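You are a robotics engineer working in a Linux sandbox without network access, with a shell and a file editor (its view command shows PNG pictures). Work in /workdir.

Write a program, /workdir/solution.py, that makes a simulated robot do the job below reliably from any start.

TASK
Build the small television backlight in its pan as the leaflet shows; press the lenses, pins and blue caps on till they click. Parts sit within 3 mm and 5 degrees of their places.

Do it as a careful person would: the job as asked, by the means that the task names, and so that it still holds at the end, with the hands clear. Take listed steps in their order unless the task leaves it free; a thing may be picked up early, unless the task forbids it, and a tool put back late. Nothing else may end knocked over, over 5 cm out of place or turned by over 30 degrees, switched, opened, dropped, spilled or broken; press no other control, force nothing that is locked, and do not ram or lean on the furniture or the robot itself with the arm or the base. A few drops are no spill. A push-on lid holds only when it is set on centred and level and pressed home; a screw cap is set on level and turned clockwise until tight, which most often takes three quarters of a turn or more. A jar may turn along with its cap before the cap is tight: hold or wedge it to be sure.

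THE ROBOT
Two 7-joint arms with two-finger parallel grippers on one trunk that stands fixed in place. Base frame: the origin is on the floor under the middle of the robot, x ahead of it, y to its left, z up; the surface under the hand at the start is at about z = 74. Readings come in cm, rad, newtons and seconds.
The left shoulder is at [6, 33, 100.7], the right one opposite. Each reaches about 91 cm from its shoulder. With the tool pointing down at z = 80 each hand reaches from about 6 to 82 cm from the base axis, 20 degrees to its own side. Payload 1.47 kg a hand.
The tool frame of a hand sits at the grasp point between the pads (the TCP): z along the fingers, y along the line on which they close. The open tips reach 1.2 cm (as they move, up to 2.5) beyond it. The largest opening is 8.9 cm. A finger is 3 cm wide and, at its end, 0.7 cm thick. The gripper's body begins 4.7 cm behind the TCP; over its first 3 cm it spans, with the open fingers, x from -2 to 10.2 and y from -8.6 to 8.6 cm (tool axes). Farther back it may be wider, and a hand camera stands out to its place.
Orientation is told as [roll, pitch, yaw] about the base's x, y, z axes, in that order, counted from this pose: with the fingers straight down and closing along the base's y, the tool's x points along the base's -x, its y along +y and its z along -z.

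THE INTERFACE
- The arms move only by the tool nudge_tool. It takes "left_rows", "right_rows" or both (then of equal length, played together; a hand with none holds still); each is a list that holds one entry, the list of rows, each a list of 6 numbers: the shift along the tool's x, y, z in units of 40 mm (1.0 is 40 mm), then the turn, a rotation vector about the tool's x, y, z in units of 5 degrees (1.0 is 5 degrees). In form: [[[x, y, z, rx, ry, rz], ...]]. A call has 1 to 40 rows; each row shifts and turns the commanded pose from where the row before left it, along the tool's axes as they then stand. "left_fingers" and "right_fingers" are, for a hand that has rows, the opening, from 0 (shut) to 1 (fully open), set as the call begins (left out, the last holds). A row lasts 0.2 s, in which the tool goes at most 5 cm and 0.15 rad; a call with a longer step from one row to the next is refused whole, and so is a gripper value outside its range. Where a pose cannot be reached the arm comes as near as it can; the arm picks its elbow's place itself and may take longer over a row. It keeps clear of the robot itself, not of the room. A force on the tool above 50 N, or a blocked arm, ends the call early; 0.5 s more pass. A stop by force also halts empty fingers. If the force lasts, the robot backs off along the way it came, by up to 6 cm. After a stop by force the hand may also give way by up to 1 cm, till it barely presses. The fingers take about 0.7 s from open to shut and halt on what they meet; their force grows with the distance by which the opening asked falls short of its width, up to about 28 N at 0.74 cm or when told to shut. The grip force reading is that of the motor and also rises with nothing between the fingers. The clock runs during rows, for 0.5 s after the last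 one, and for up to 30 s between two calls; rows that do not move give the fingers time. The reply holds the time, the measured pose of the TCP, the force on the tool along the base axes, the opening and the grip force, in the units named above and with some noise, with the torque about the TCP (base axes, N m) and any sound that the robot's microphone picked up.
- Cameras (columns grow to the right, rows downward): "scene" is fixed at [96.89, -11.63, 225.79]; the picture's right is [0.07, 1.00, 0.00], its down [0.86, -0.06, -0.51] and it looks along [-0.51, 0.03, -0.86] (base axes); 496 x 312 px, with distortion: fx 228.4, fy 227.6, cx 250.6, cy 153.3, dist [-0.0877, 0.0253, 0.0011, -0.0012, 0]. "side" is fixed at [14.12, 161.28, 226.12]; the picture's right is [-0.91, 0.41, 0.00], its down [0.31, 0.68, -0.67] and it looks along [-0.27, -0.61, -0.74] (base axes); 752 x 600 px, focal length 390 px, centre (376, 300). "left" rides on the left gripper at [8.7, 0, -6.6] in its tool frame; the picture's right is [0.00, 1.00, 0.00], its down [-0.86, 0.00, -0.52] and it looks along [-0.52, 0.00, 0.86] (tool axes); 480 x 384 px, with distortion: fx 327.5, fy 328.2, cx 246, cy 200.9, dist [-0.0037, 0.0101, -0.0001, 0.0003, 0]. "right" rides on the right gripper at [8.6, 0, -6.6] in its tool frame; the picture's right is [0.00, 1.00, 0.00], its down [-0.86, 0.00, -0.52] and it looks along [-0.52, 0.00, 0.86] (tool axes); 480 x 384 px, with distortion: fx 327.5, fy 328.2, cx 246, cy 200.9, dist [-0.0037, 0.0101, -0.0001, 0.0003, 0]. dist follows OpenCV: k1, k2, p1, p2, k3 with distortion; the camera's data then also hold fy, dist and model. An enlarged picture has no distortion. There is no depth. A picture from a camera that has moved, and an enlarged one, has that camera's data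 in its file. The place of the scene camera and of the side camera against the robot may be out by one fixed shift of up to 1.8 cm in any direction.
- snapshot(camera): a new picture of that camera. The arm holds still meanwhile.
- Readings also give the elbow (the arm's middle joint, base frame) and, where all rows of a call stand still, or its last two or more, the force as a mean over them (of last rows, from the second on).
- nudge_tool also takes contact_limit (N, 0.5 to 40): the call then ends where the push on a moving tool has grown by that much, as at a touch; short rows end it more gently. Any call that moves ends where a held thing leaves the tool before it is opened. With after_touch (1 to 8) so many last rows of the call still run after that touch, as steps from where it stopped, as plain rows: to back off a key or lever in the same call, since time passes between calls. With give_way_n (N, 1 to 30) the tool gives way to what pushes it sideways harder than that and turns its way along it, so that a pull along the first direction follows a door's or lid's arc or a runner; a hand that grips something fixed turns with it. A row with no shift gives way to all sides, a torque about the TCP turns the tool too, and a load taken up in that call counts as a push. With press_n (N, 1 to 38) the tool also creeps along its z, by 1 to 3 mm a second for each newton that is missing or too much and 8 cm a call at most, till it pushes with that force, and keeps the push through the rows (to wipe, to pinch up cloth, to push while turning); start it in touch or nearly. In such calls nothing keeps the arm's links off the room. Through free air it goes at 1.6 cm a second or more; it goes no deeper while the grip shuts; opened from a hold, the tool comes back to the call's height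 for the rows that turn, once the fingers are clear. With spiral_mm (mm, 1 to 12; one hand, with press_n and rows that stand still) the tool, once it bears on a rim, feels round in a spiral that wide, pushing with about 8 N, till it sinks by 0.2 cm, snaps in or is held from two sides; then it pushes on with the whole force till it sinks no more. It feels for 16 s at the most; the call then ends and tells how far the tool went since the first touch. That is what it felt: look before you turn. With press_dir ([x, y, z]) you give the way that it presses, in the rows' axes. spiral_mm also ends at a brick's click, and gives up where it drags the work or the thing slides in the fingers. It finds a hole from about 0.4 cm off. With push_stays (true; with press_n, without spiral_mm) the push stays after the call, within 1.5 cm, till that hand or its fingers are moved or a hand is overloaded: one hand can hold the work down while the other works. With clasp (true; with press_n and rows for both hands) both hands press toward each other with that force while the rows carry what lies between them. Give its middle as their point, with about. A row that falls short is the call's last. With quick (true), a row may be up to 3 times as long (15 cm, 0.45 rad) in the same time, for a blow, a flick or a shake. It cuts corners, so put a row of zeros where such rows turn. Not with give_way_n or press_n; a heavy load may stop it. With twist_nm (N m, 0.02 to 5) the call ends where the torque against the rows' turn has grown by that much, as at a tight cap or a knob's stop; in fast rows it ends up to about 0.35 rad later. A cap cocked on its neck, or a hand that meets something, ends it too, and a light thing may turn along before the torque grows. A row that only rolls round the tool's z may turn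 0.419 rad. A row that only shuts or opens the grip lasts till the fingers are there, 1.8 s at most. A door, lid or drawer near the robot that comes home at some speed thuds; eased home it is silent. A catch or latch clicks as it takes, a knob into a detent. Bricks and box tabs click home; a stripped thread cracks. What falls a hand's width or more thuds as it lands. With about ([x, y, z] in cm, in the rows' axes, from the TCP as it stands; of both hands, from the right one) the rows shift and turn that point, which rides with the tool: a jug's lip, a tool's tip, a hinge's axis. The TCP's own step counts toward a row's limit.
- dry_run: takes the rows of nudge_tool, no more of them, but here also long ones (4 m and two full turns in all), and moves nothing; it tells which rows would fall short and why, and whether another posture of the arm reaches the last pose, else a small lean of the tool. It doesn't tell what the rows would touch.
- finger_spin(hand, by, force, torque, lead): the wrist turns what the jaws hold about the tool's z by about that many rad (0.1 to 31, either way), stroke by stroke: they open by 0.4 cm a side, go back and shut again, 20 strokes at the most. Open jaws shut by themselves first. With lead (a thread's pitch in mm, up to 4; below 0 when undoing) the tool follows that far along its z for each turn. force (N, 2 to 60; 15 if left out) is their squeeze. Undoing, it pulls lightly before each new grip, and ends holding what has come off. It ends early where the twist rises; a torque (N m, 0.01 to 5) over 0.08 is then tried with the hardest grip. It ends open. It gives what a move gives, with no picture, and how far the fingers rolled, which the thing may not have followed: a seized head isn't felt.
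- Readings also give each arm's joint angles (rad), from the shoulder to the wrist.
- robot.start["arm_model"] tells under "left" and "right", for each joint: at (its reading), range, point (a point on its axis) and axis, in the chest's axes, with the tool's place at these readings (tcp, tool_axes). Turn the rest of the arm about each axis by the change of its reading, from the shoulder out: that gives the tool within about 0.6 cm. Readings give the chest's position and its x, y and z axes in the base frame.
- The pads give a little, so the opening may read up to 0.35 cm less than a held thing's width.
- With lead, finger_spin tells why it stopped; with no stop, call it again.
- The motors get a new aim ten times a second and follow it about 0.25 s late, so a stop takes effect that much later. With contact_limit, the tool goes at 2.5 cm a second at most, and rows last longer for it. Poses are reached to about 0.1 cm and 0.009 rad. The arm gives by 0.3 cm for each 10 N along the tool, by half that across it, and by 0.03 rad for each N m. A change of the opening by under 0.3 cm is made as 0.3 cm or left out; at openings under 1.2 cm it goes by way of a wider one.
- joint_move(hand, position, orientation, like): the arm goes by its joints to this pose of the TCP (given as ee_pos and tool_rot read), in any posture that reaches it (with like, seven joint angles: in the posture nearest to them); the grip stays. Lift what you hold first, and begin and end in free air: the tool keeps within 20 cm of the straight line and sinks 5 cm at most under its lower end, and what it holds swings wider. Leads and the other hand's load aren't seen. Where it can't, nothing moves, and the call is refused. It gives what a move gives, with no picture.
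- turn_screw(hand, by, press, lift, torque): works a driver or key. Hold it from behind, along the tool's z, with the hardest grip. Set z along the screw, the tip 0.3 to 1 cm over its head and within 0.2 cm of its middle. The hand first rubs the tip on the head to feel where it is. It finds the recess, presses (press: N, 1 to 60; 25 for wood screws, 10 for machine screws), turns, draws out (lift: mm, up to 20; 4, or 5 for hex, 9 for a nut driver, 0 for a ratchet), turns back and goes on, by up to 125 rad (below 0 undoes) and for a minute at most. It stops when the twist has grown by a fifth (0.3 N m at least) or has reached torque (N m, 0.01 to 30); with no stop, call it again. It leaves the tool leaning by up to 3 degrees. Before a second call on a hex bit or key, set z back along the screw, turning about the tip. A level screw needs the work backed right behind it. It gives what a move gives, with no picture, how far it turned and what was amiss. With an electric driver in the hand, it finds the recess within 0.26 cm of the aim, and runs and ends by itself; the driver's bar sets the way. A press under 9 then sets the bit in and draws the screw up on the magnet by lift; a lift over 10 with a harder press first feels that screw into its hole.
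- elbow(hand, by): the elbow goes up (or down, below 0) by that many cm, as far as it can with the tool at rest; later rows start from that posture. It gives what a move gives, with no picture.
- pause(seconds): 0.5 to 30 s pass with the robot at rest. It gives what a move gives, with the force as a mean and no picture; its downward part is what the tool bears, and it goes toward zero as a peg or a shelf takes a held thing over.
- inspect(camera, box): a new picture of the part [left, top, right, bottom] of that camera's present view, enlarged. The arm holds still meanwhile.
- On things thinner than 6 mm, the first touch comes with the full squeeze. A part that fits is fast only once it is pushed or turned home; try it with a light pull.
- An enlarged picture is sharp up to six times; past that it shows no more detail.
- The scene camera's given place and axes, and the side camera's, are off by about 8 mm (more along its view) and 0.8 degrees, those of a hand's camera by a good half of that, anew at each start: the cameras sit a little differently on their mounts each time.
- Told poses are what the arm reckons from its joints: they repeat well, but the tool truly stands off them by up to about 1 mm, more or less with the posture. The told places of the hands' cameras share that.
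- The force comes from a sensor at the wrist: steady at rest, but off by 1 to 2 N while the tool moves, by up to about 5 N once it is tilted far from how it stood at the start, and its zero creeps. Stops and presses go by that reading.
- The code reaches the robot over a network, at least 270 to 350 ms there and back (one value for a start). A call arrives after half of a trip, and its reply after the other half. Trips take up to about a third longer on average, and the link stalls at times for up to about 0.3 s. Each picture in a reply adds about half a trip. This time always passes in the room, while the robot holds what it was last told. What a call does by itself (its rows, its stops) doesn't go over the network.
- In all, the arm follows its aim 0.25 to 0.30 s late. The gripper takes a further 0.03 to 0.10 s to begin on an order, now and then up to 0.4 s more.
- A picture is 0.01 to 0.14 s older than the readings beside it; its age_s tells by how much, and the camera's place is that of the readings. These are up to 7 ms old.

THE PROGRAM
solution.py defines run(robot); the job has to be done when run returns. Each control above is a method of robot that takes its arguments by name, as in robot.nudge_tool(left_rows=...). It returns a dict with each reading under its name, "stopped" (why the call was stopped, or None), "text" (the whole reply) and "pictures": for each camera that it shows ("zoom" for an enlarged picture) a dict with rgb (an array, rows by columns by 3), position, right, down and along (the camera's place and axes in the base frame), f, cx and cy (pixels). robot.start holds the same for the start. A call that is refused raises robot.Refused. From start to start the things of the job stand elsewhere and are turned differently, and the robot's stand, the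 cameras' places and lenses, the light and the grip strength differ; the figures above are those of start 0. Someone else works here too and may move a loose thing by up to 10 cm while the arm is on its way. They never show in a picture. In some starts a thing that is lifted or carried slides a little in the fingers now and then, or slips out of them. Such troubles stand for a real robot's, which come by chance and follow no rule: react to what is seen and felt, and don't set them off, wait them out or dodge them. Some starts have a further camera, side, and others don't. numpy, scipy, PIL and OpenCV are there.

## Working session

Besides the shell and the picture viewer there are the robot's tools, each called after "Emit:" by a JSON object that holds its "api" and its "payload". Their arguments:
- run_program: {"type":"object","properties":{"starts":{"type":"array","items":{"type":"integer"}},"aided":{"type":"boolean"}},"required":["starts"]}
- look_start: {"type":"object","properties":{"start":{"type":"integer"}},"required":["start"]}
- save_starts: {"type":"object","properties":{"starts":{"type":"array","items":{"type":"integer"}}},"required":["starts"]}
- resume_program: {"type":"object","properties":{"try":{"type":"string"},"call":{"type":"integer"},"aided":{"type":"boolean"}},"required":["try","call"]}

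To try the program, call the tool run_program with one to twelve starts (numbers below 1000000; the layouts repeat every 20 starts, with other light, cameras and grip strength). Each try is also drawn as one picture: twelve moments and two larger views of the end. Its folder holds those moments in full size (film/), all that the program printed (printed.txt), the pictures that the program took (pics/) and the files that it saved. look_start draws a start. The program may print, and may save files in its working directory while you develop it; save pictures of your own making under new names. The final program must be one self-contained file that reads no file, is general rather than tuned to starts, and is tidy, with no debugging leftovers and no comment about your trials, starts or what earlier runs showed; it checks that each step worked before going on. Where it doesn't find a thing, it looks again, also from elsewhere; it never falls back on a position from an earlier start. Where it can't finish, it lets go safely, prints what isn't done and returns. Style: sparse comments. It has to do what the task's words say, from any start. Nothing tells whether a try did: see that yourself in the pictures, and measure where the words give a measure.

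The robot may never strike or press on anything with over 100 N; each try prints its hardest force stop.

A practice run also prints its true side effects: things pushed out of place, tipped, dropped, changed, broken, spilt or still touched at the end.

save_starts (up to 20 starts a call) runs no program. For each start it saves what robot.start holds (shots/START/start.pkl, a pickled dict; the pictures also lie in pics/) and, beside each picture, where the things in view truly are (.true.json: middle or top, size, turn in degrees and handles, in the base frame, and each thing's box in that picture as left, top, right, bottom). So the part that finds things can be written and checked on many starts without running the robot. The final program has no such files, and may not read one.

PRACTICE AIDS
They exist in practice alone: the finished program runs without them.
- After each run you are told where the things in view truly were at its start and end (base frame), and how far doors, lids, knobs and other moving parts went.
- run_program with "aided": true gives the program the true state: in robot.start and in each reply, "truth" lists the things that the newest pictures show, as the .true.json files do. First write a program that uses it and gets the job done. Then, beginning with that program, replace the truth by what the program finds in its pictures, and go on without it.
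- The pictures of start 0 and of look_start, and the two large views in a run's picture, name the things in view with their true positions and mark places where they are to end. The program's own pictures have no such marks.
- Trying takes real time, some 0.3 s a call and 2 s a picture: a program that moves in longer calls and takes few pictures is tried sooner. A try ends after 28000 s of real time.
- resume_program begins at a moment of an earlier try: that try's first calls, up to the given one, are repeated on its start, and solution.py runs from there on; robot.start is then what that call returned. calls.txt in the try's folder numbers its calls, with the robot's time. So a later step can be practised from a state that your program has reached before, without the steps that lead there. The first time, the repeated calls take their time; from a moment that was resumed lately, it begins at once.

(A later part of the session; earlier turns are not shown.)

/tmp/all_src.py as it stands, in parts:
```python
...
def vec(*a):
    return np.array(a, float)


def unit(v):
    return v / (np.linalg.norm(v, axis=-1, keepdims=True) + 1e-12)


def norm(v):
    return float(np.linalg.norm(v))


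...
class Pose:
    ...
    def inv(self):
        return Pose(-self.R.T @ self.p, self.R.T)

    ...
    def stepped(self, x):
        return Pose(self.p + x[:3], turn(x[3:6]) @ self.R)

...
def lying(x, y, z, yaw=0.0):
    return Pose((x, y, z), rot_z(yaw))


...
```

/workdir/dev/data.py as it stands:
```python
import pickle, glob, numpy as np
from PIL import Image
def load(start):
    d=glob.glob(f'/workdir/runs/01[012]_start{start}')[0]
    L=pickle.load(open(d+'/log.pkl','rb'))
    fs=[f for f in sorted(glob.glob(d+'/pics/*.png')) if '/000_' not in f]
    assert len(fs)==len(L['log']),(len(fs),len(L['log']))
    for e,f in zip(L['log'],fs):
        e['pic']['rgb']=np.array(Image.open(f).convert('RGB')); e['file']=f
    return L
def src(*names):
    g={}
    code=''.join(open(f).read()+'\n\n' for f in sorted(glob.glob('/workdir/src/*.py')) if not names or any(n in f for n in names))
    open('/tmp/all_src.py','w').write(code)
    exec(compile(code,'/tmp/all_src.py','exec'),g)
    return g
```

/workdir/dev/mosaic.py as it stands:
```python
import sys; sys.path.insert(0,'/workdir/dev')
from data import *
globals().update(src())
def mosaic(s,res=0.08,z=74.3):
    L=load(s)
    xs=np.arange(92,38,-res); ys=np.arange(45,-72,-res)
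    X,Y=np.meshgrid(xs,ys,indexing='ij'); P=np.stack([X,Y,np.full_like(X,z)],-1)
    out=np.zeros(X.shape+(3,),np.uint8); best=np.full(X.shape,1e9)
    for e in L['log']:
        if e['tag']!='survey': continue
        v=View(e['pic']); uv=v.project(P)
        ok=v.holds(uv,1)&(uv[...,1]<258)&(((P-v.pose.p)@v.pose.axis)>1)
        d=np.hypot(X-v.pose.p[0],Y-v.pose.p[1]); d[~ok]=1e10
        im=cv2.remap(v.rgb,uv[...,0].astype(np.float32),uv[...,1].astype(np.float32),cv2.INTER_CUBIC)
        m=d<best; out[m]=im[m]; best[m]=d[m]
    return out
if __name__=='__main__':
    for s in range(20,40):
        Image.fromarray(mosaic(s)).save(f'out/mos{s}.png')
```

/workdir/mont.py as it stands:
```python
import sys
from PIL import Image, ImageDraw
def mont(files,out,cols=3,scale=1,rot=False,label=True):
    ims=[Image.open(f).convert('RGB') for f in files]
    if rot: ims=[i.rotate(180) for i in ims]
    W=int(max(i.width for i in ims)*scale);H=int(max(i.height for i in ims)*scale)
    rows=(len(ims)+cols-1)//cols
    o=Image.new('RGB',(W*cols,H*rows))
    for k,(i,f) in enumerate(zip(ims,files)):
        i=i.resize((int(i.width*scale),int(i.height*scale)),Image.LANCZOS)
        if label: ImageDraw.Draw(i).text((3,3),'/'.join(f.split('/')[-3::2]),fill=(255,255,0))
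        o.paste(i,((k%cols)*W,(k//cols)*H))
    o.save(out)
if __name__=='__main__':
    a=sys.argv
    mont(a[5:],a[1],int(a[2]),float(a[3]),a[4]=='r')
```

View /workdir/out/m.png

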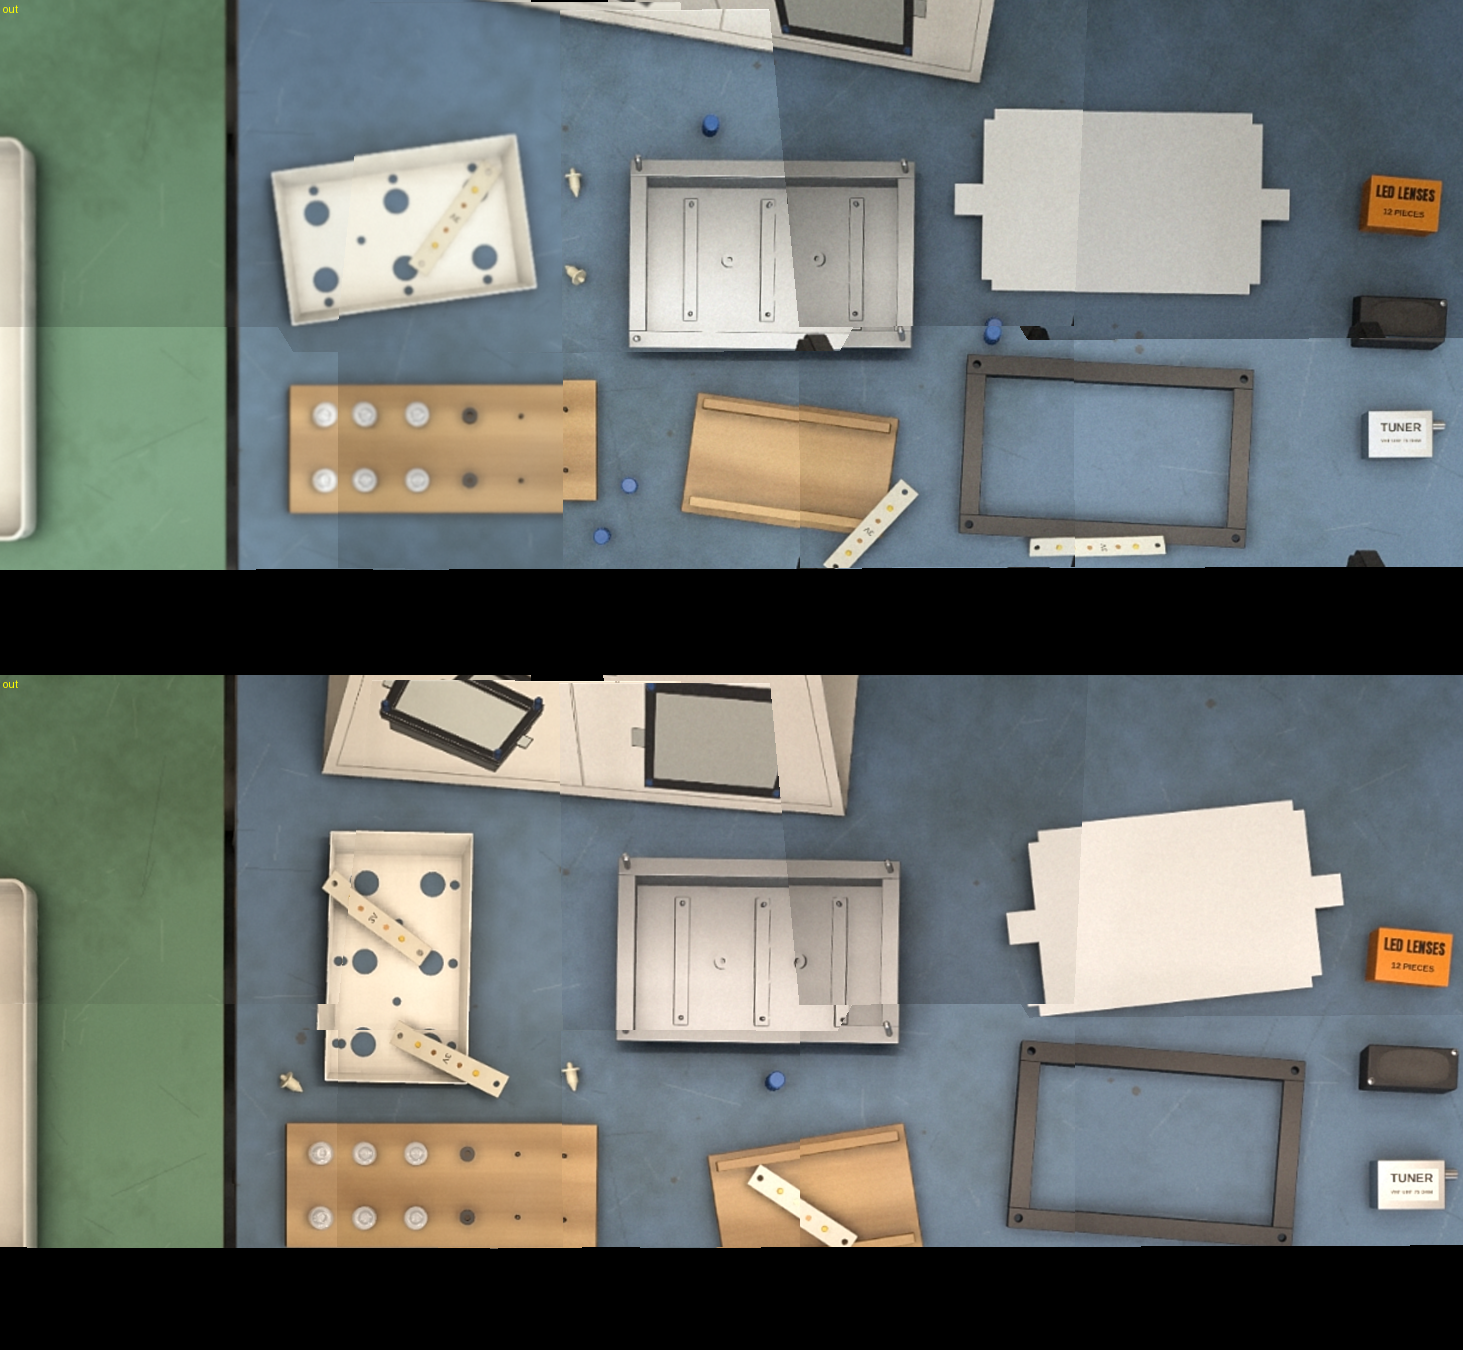

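```bash
cd /workdir && sed -i 's/(uv\[...,1\]<258)/((uv[...,1]<258)|(np.abs(uv[...,0]-246)<85))/; s/ys=np.arange(45,-72,-res)/ys=np.arange(44,-68,-res)/; s/res=0.08/res=0.115/' dev/mosaic.py && python3 dev/mosaic.py && python3 mont.py out/m1.png 2 1 n out/mos2[2-7].png; python3 mont.py out/m2.png 2 1 n out/mos2[89].png out/mos3[0-3].png;  python3 mont.py out/m3.png 2 1 n out/mos3[4-9].png
```

```text
(no output)
```

View /workdir/out/m1.png

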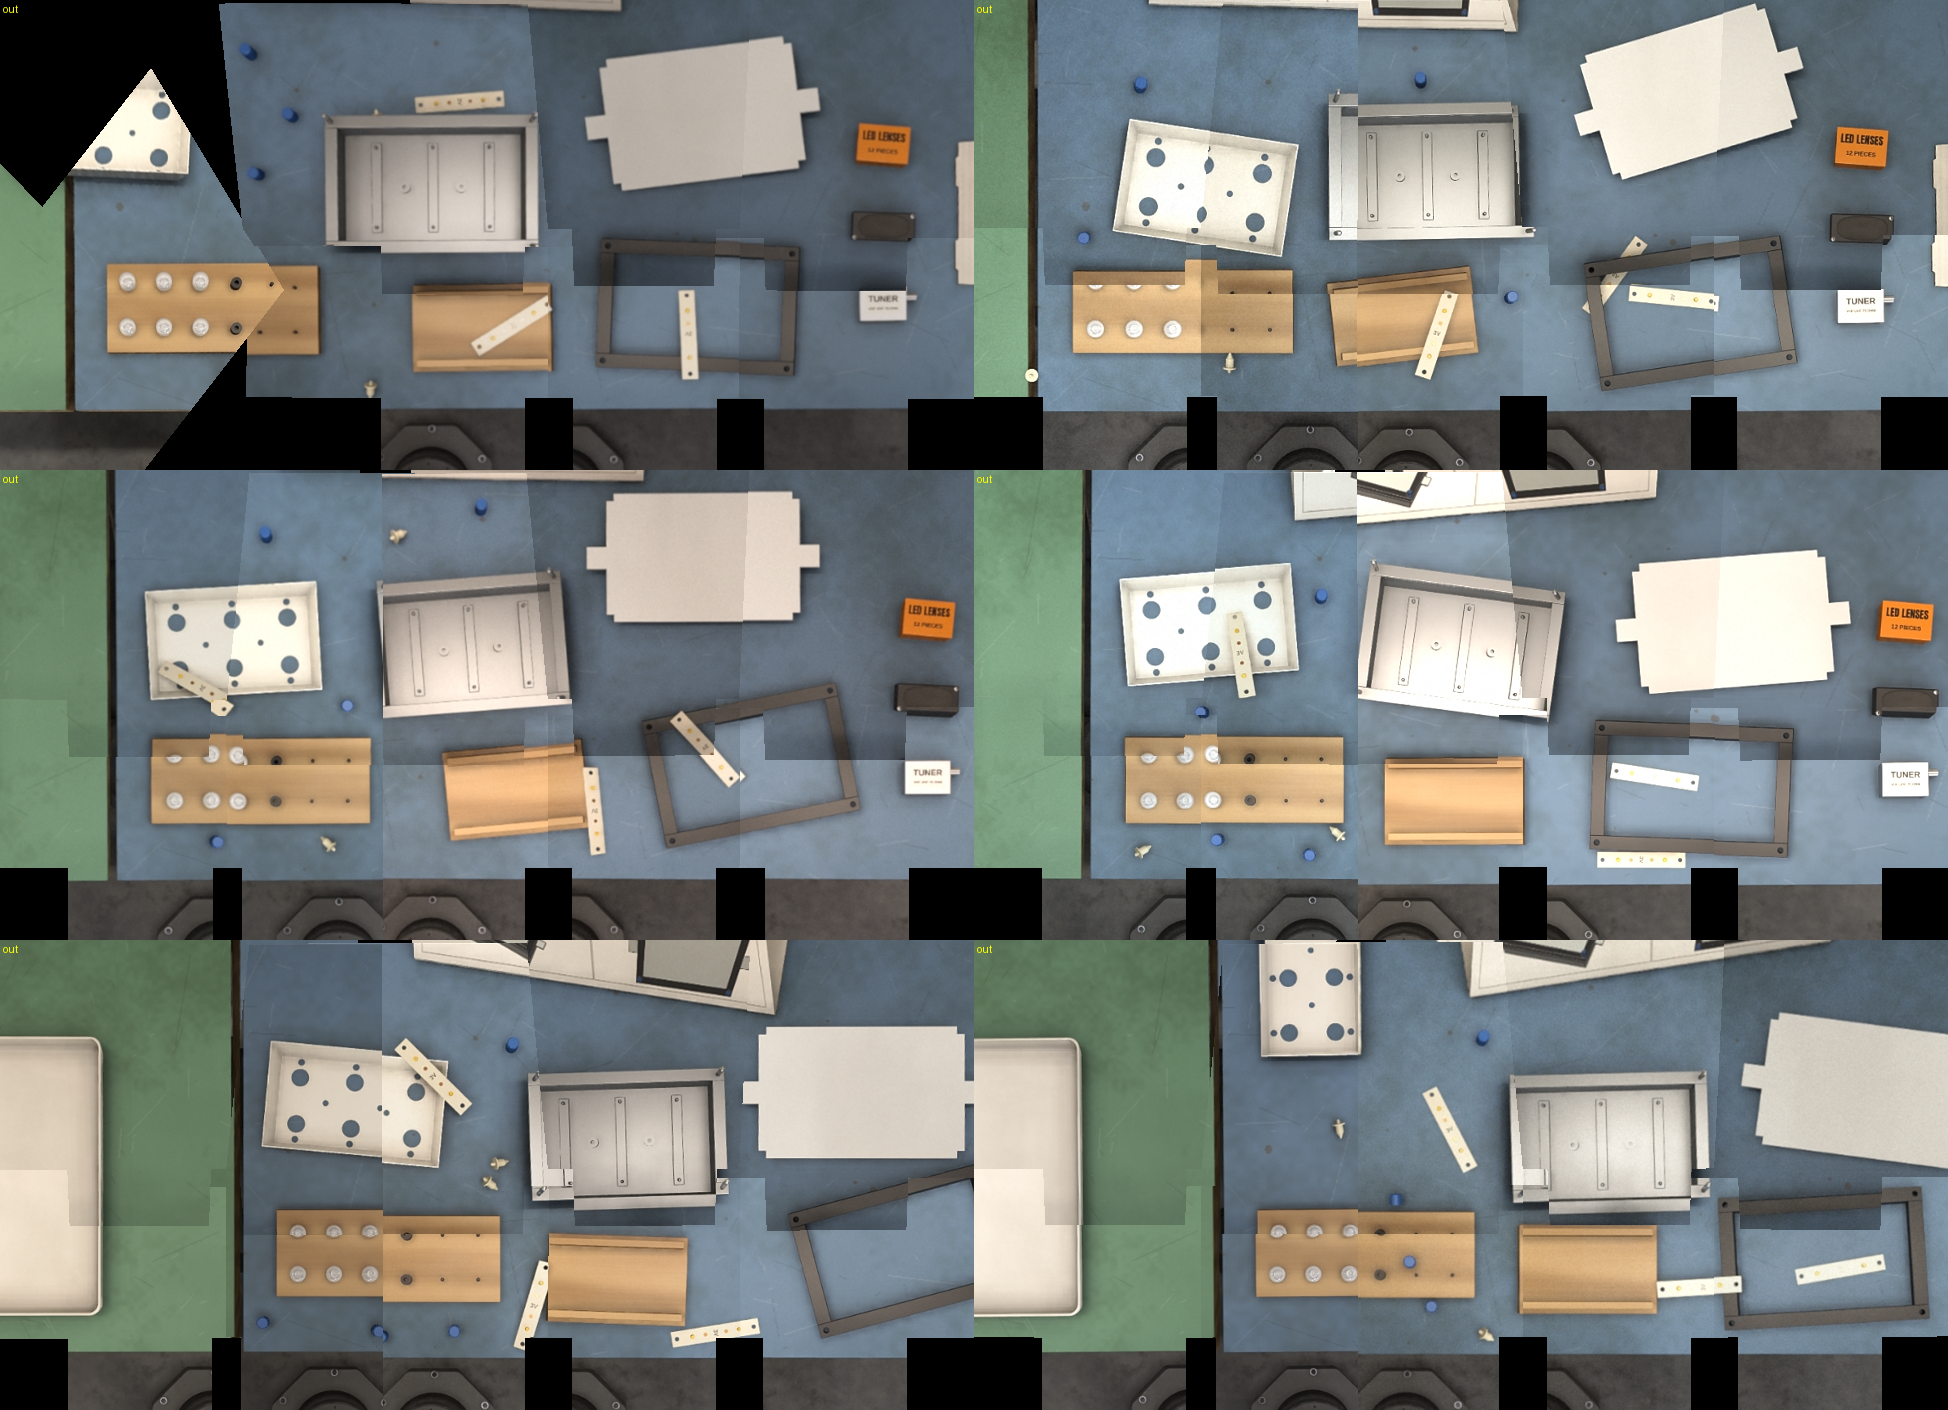

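View /workdir/out/m2.png

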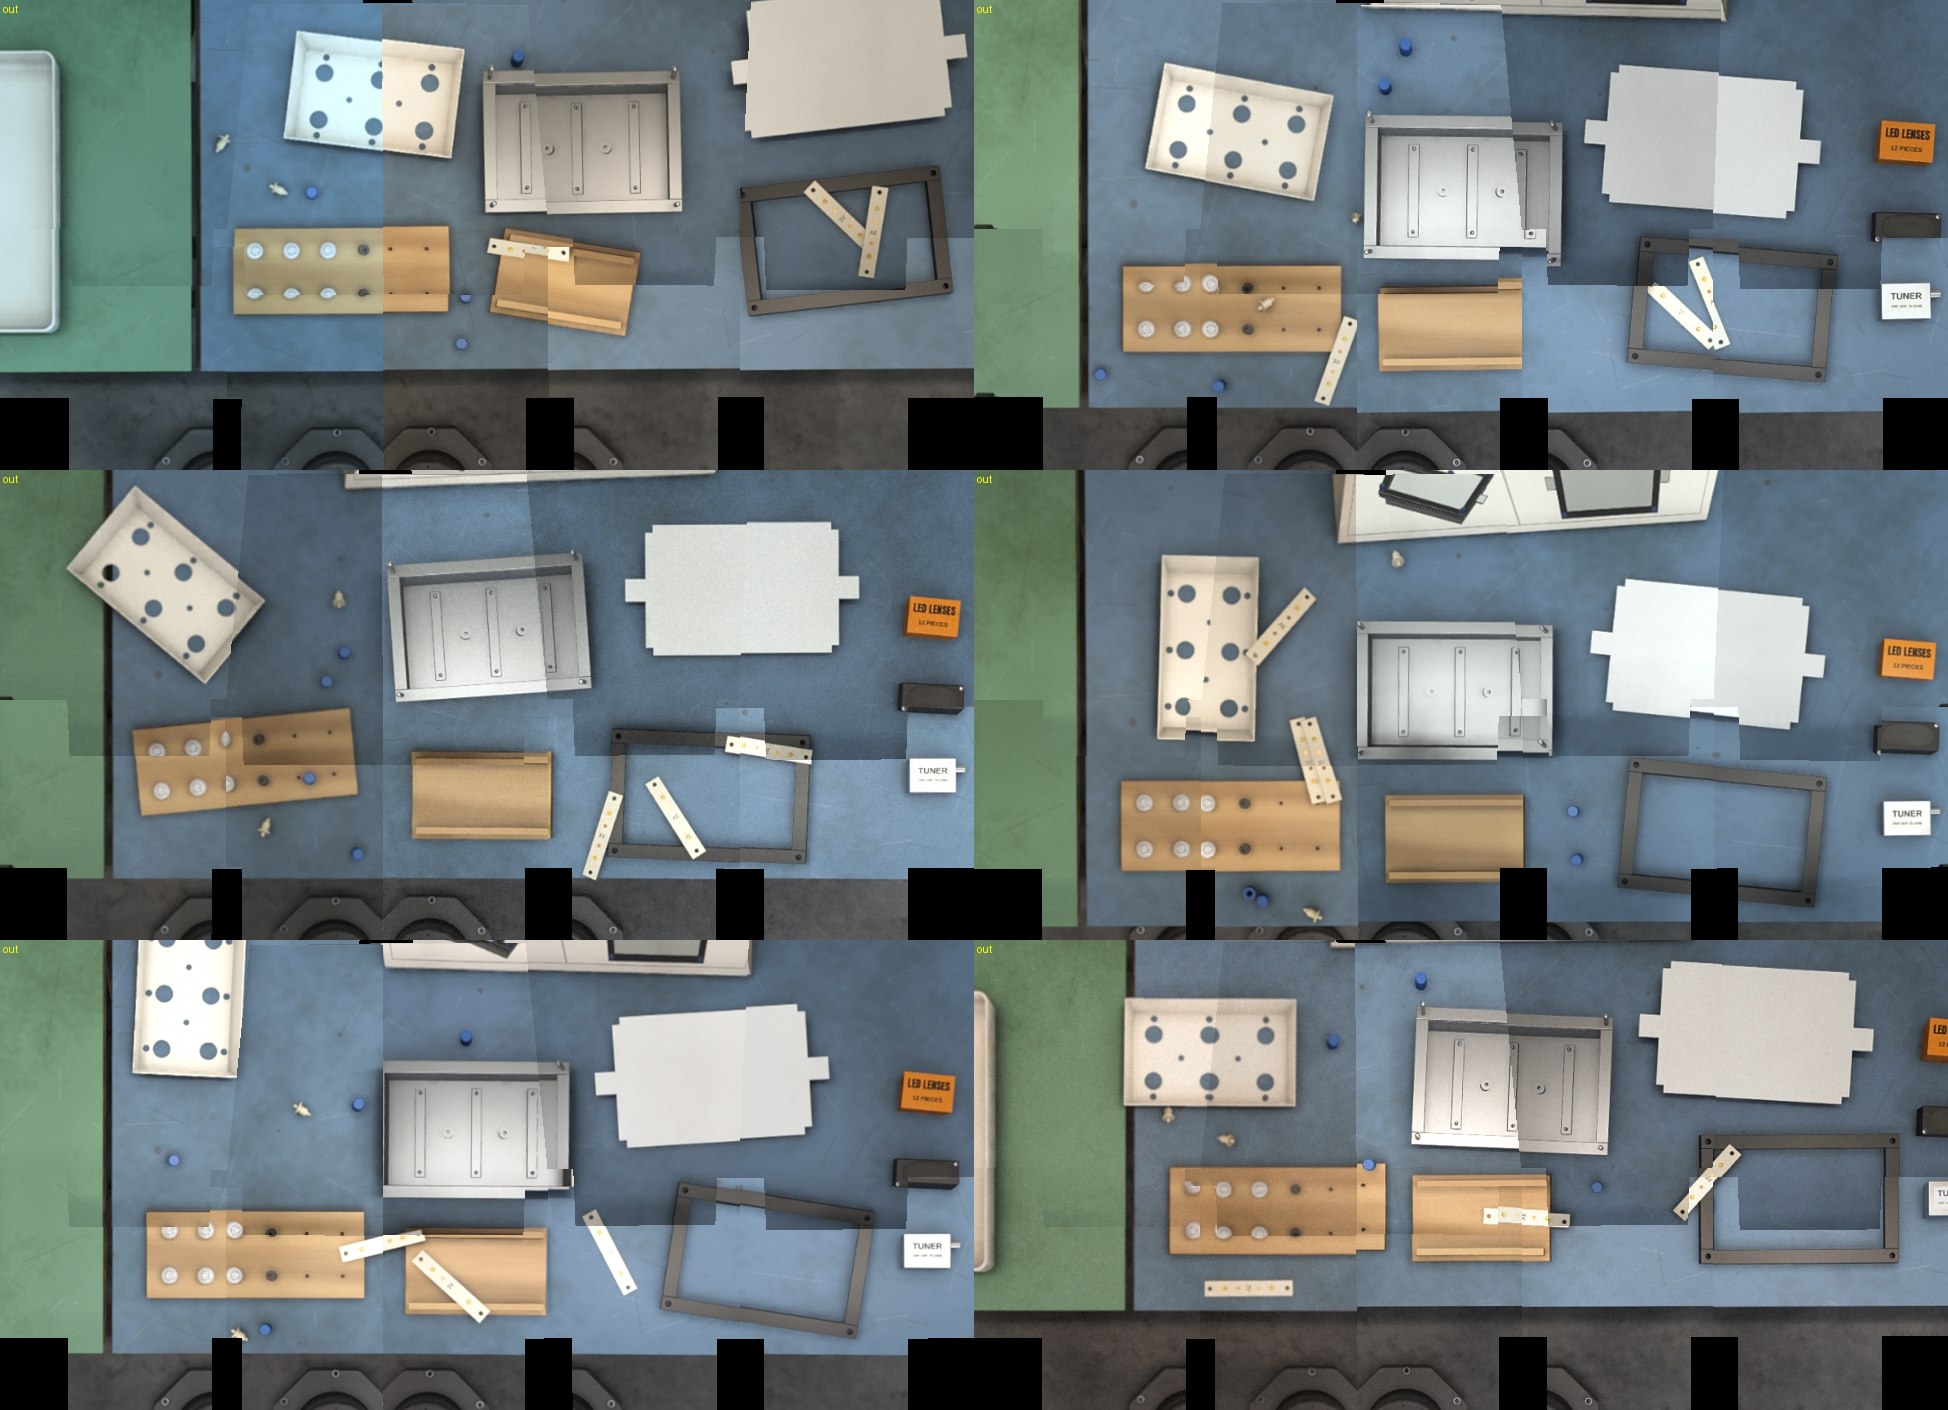

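View /workdir/out/m3.png

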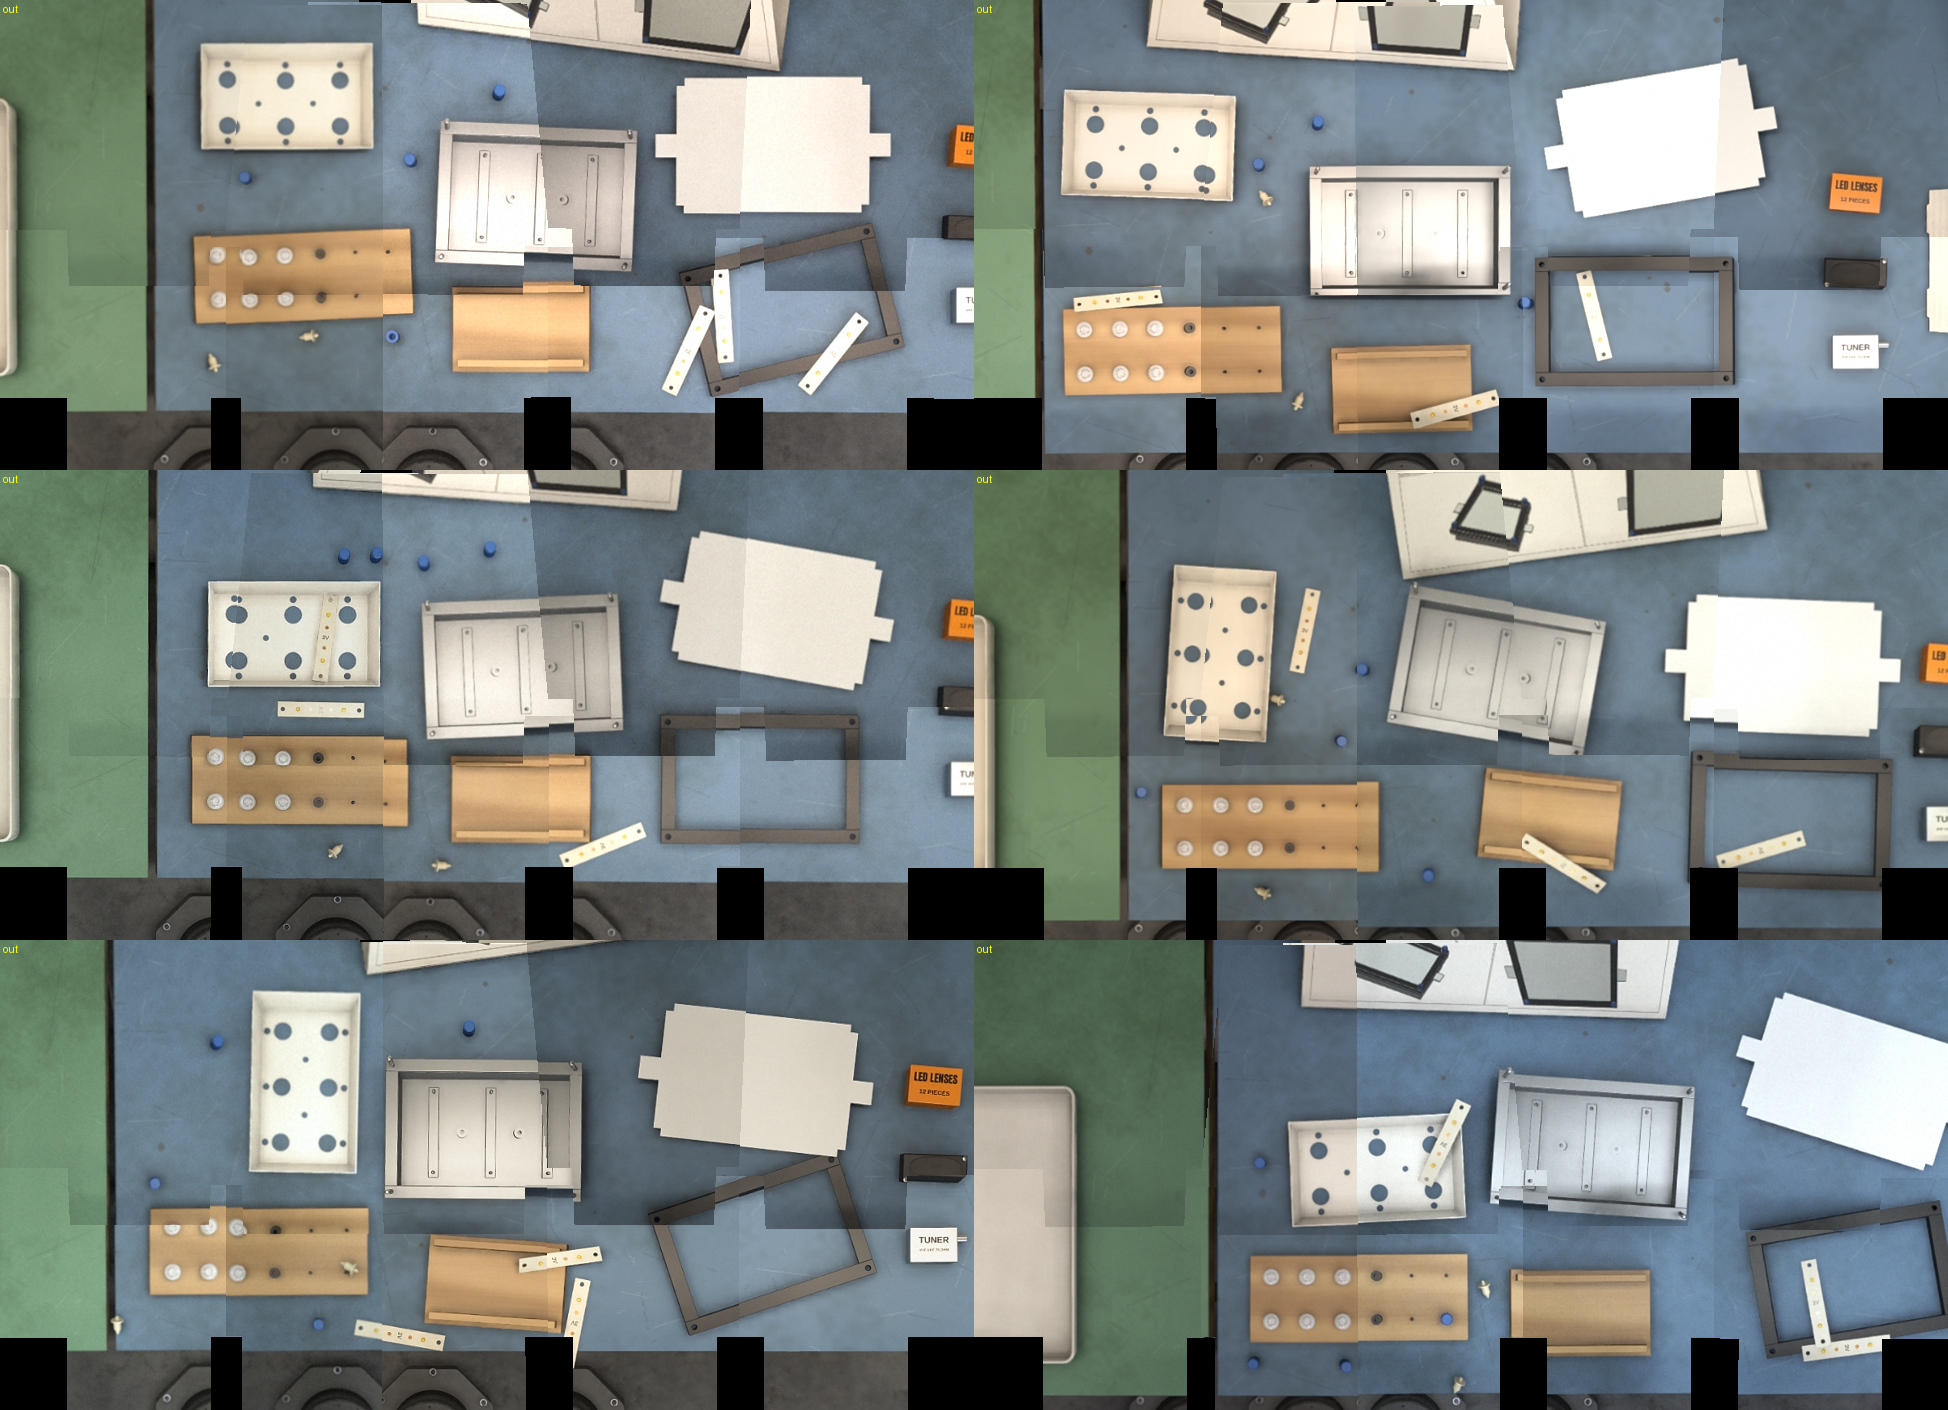

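```bash
cd /workdir
python3 mont.py out/m.png 3 1 n runs/010_start20/pics/0{50,53,55}_zoom.png runs/010_start20/pics/0{35,37,43}_right.png
```

```text
(no output)
```

View /workdir/out/m.png

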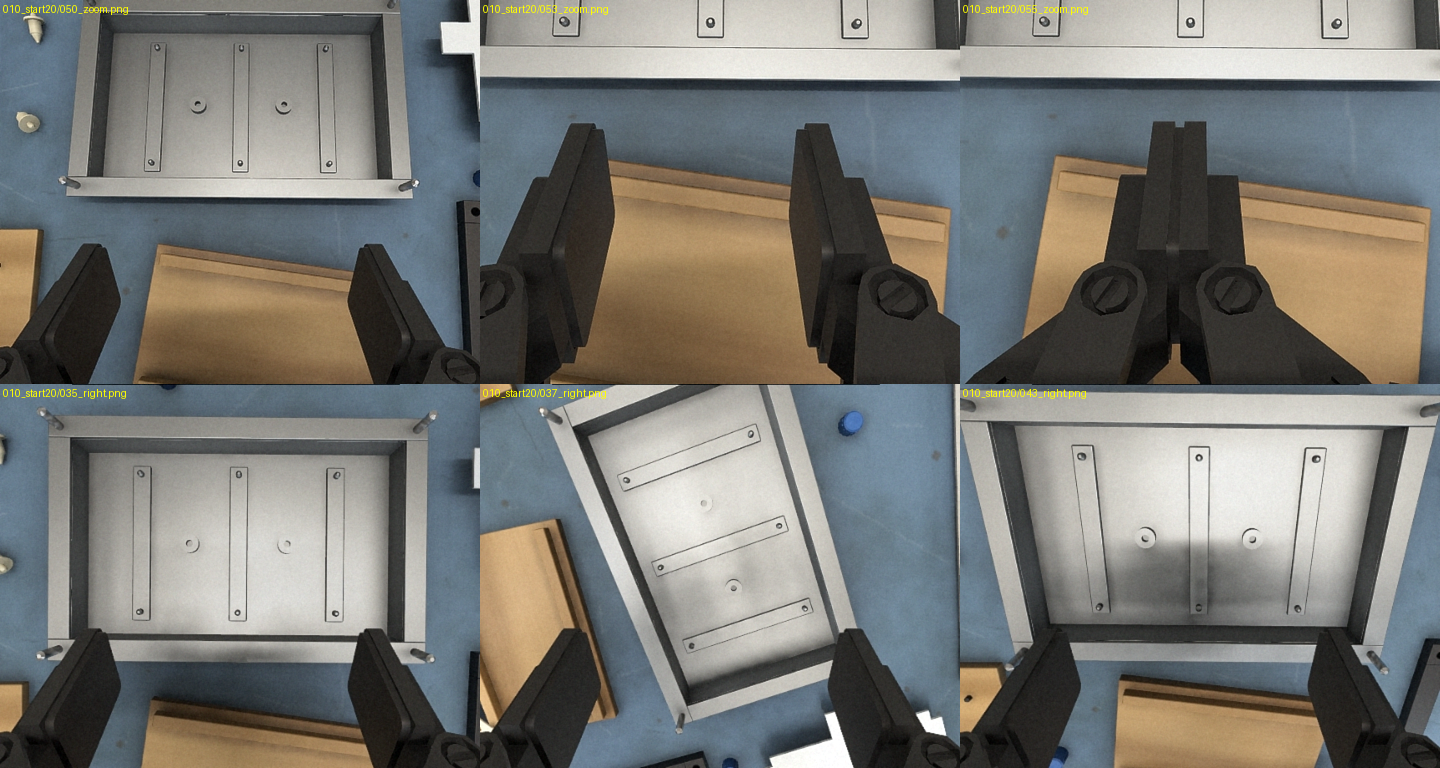

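```bash
cd /workdir && cat > src/20_view.py <<'EOF'
class View:
    """A picture with its camera; pose maps camera axes (right, down, along) to the base frame."""

    def __init__(self, pic, fix=None):
        self.rgb = np.ascontiguousarray(pic["rgb"][..., :3])
        self.f = vec(pic["f"], pic.get("fy") or pic["f"])
        self.c = vec(pic["cx"], pic["cy"]) - 0.5
        dist = pic.get("dist")
        self.dist = np.zeros(5) if dist is None else np.array(dist, float)
        axes = np.array([pic["right"], pic["down"], pic["along"]], float).T
        self.told = Pose(pic["position"], Rotation.from_matrix(axes).as_matrix())
        self.pose = self.told if fix is None else self.told @ fix
        self.size = vec(self.rgb.shape[1], self.rgb.shape[0])
        self.hidden = np.zeros(self.rgb.shape[:2], np.uint8)
        self.blurs = {}

    def pixels(self, q):
        xy = q[..., :2] / np.maximum(q[..., 2:], 1e-3)
        if self.dist.any():
            k1, k2, p1, p2, _ = self.dist
            x, y = xy[..., 0], xy[..., 1]
            r2 = np.minimum(x * x + y * y, 2.0)
            radial = 1 + k1 * r2 + k2 * r2 * r2
            xy = np.stack([x * radial + 2 * p1 * x * y + p2 * (r2 + 2 * x * x),
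                           y * radial + p1 * (r2 + 2 * y * y) + 2 * p2 * x * y], -1)
        return xy * self.f + self.c

    def project(self, points):
        return self.pixels((np.asarray(points, float) - self.pose.p) @ self.pose.R)

    def rays(self, uv):
        uv = np.asarray(uv, float)
        q = np.concatenate([(uv - self.c) / self.f, np.ones(uv.shape[:-1] + (1,))], -1)
        for _ in range(3 if self.dist.any() else 0):
            q[..., :2] += (uv - self.pixels(q)) / self.f
        return unit(q @ self.pose.R.T)

    def at_height(self, uv, z):
        d = self.rays(uv)
        return self.pose.p + d * ((z - self.pose.p[2]) / np.minimum(d[..., 2:], -1e-3))

    def holds(self, uv, margin=0.0):
        inside = np.all((uv >= margin) & (uv <= self.size - 1 - margin), axis=-1)
        k = np.clip(np.round(uv), 0, self.size - 1).astype(int)
        return inside & (self.hidden[k[..., 1], k[..., 0]] == 0)

    def sample(self, uv, blur=0.0):
        blur = round(blur, 1)
        if blur not in self.blurs:
            image = self.rgb.astype(np.float32)
            self.blurs[blur] = cv2.GaussianBlur(image, (0, 0), blur) if blur else image
        uv = np.clip(uv, -5, 2000).astype(np.float32)
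        grid = uv.reshape(len(uv), -1, 2)
        out = cv2.remap(self.blurs[blur], grid, None, cv2.INTER_LINEAR, borderMode=cv2.BORDER_REPLICATE)
        return out.reshape(uv.shape[:-1] + (3,))
EOF
cat > src/22_edges.py <<'EOF'
# An edge sample is a row: point, tangent, side (1 where brighter on the left, seen from above;
# -1 where darker; 0 where either) and the way it has to face to be seen.
def line(a, b, side=1, facing=(0, 0, 0), step=0.3):
    a, b = np.array(a, float), np.array(b, float)
    n = max(2, int(round(norm(b - a) / step)))
    points = a + (b - a) * ((np.arange(n) + 0.5) / n)[:, None]
    return np.hstack([points, np.tile(np.r_[unit(b - a), side, facing], (n, 1))])


def loop(corners, z, side=1, step=0.3):
    pairs = zip(corners, list(corners[1:]) + [corners[0]])
    return np.vstack([line((*a, z), (*b, z), side, step=step) for a, b in pairs])


def oblong(a, b, x=0.0, y=0.0):
    return [(x - a, y - b), (x + a, y - b), (x + a, y + b), (x - a, y + b)]


def ring(x, y, z, r, side=1, n=16):
    a = np.arange(n) * 2 * np.pi / n
    c, s, o = np.cos(a), np.sin(a), np.zeros(n)
    return np.c_[x + r * c, y + r * s, o + z, -s, c, o, o + side, o, o, o]


class Shape:
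    def __init__(self, *parts):
        self.rows = np.vstack(parts)

    def edges(self, eye):
        return self.rows[np.sum((eye - self.rows[:, :3]) * self.rows[:, 7:], axis=1) >= 0]


class Trace:
    """The contrast across each edge sample of a shape as seen in one view."""

    def __init__(self, view, rel, shape, reach):
        rows = shape.edges(rel.inv().p)
        q = rel(rows[:, :3])
        uv = view.pixels(q)
        keep = view.holds(uv, 2) & (q[:, 2] > 2)
        self.view, self.total = view, len(rows)
        self.rows, self.uv, q = rows[keep], uv[keep], q[keep]
        self.count = len(self.rows)
        if not self.count:
            return
        along = unit(view.pixels(q + 0.01 * self.rows[:, 3:6] @ rel.R.T) - self.uv)
        self.normal = np.c_[along[:, 1], -along[:, 0]]
        self.scale = view.f[0] / np.median(q[:, 2])
        self.step = max(0.5, reach * self.scale / 16)
        half = int(max(reach * self.scale, 2.0) / self.step) + 2
        self.offsets = np.arange(-half + 1, half) * self.step
        blur = max(0.7, 0.8 * self.step, view.f[0] / 1300)
        across = np.arange(-half, half + 1)[None, :, None] * self.step * self.normal[:, None]
        profile = sum(view.sample(self.uv[:, None] + across + k * blur * along[:, None], blur)
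                      for k in (-1.5, 0, 1.5)) / 3
        slope = (profile[:, 2:] - profile[:, :-2]) * (1.25 * np.hypot(blur, 0.7) / self.step)
        side = self.rows[:, 6:7]
        self.contrast = np.where(side == 0, np.sqrt(np.mean(slope ** 2, axis=2)),
                                 np.maximum(side * (slope @ vec(0.5, 0.35, 0.15)), 0))
        g = np.pad(self.contrast, ((0, 0), (1, 1)), constant_values=1e3)
        before, here, after = g[:, :-2], g[:, 1:-1], g[:, 2:]
        peak = (here > before) & (here >= after)
        bend = np.where(peak, before - 2 * here + after, -1.0)
        self.at = self.offsets + peak * self.step * 0.5 * (before - after) / bend
        self.strength = peak * here ** 2 / (here ** 2 + 12.0 ** 2) * (here / (here.max(1, keepdims=True) + 1e-6)) ** 0.3

    def shift(self, rel):
        return np.sum((self.view.pixels(rel(self.rows[:, :3])) - self.uv) * self.normal, axis=1)

    def nearest(self, shift, width):
        miss = self.at - shift[:, None]
        pull = self.strength * np.exp(-0.5 * (miss / width) ** 2)
        k = np.arange(self.count), pull.argmax(1)
        return miss[k], pull[k]

    def votes(self, shifts, width):
        near = np.exp(-0.5 * ((self.offsets[:, None] - self.offsets) / width) ** 2)
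        field = (self.strength[:, :, None] * near).max(1)
        k = np.round((shifts - self.offsets[0]) / self.step).astype(int)
        inside = (k >= 0) & (k < len(self.offsets))
        return np.sum(inside * field[np.arange(self.count)[:, None], np.clip(k, 0, len(self.offsets) - 1)], axis=0)


def align(scene, spread, reaches, tries=0):
    """Finds the x that lays the shapes of scene(x), a list of (view, shape-to-camera pose, shape), on their edges."""
    spread = np.array(spread, float)
    free = np.flatnonzero(spread)
    x, cover = np.zeros(len(spread)), np.diag(spread[free] ** 2)
    rng = np.random.default_rng(0)
    for level, reach in enumerate(reaches):
        traces = [Trace(view, rel, shape, reach) for view, rel, shape in scene(x)]
        used = [k for k, t in enumerate(traces) if t.count]
        if not used:
            return x, traces, spread
        nudged = [scene(x + 1e-3 * spread[j] * np.eye(len(x))[j]) for j in free]
        slopes = {k: np.stack([traces[k].shift(s[k][1]) for s in nudged], 1) / (1e-3 * spread[free]) for k in used}
        step, widths = np.zeros(len(free)), (0.5, 0.35, 0.25, 0.25)
        if level == 0 and tries:
            widths = (0.2, 0.15, 0.12)
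            for shrink in (1.0, 0.4, 0.2):
                trials = step[:, None] + shrink * spread[free, None] * rng.normal(size=(len(free), tries))
                trials[:, 0] = step
                votes = sum(traces[k].votes(slopes[k] @ trials, max(1.0, (0.08 + 0.1 * shrink) * reach * traces[k].scale))
                            for k in used)
                step = trials[:, np.argmax(votes * np.exp(-0.01 * np.sum((trials / spread[free, None]) ** 2, 0)))]
        for width in widths:
            info = np.diag(1 / spread[free] ** 2)
            pull = -info @ (x[free] + step)
            for k in used:
                t, slope = traces[k], slopes[k]
                miss, weight = t.nearest(slope @ step, max(0.8, width * reach * t.scale))
                weight = weight / max(0.7, 0.02 * t.scale, 0.1 * reach * t.scale) ** 2
                info += slope.T @ (slope * weight[:, None])
                pull += slope.T @ (weight * miss)
            cover = np.linalg.inv(info)
            step = step + cover @ pull
        x[free] += step
    error = np.zeros(len(x))
    error[free] = np.sqrt(np.diag(cover))
    return x, [Trace(view, rel, shape, 0.12) for view, rel, shape in scene(x)], error


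def support(traces):
    """The share of the edge samples in view that lie on an edge, and the share that is in view."""
    hits = sum(t.nearest(np.zeros(t.count), max(0.9, 0.035 * t.scale))[1].sum() for t in traces if t.count)
    count = sum(t.count for t in traces)
    return hits / max(count, 1), max([t.count / max(t.total, 1) for t in traces], default=0.0)


def fit(views, shape, pose, spread, reaches=(0.5, 0.2, 0.1), tries=600):
    """The pose near the given one that suits the views; spread is its leeway in cm and degrees."""
    spread = np.r_[spread[:3], np.radians(spread[3:])]
    eyes = [v.pose.inv() for v in views]
    x, traces, error = align(lambda x: [(v, e @ pose.stepped(x), shape) for v, e in zip(views, eyes)],
                             spread, reaches, tries)
    found = pose.stepped(x)
    found.score, found.seen = support(traces)
    found.error = np.r_[error[:3], np.degrees(error[3:])]
    return found
EOF
cat > dev/draw.py <<'EOF'
import numpy as np, cv2
def overlay(view, items, scale=2, crop=None):
    im=cv2.resize(view.rgb,None,fx=scale,fy=scale,interpolation=cv2.INTER_CUBIC)
    for shape,pose in items:
        rows=shape.edges(pose.inv()(view.pose.p))
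        uv=view.project(pose(rows[:,:3]))
        for u,v in uv:
            if abs(u)<3000 and abs(v)<3000: cv2.circle(im,(int(((u+.5)*scale-.5)*16),int(((v+.5)*scale-.5)*16)),14,(255,0,0),-1,cv2.LINE_AA,4)
    return im
def save(path,ims,cols=2):
    H=max(i.shape[0] for i in ims);W=max(i.shape[1] for i in ims)
    rows=(len(ims)+cols-1)//cols
    o=np.zeros((H*rows,W*cols,3),np.uint8)
    for k,i in enumerate(ims): o[k//cols*H:k//cols*H+i.shape[0],k%cols*W:k%cols*W+i.shape[1]]=i
    cv2.imwrite(path,o[...,::-1])
EOF
cat > dev/pan0.py <<'EOF'
import sys; sys.path.insert(0,'/workdir/dev')
from data import *; from draw import *
globals().update(src())
np.set_printoptions(precision=3,suppress=True,linewidth=170)
def pan_shape(A=11.3,B=7.3,H=3.0,a=10.0,b=6.0,zb=0.5,bw=0.6,bl=5.1,pitch=6.0):
    return Shape(loop(oblong(A,B),H),loop(oblong(a,b),H,-1),*[loop(oblong(bw,bl,u*pitch),zb) for u in (-1,0,1)])
if __name__=='__main__':
  for s in (20,21,23):
    L=load(s); t=[t for t in L['truth'] if 'pan' in t['name']][0]
    V=[View(e['pic']) for e in L['log'] if e['tag']=='pan']
    P0=lying(*t['centre'][:2],74,t['yaw']); sh=pan_shape()
    def scene(x):
        P=P0.stepped(x[:6]); F=Pose().stepped(x[6:])
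        return [(v,(v.told@F).inv()@P,sh) for v in V]
    x,tr,err=align(scene,[.3,.3,0,0,0,.02,.3,.3,.3,.008,.008,.008],(0.8,.4,.2,.1),1500)
    print(s,x,err,support(tr))
    for v in V: v.pose=v.told@Pose().stepped(x[6:])
    if s==20: save('out/m.png',[overlay(v,[(sh,P0.stepped(x[:6]))]) for v in V[:4]])
EOF
time python3 dev/pan0.py
```

```text
20 [-0.03   0.412  0.     0.     0.    -0.01   0.382  0.172 -0.495  0.001 -0.013  0.013] [0.003 0.003 0.    0.    0.    0.002 0.022 0.016 0.006 0.001 0.001 0.002] (np.float64(0.21102225322362247), 1.0)
21 [-0.147 -0.086  0.     0.     0.     0.     0.344  0.3   -0.258  0.009  0.    -0.015] [0.002 0.002 0.    0.    0.    0.001 0.014 0.012 0.003 0.    0.001 0.001] (np.float64(0.4172161217876835), 1.0)
23 [ 0.067 -0.059  0.     0.     0.     0.014 -0.056  0.21  -0.521  0.004 -0.006  0.004] [0.002 0.002 0.    0.    0.    0.001 0.013 0.011 0.002 0.    0.001 0.001] (np.float64(0.49001568794080924), 1.0)
real	0m1.933s
user	0m2.686s
sys	0m0.239s
```

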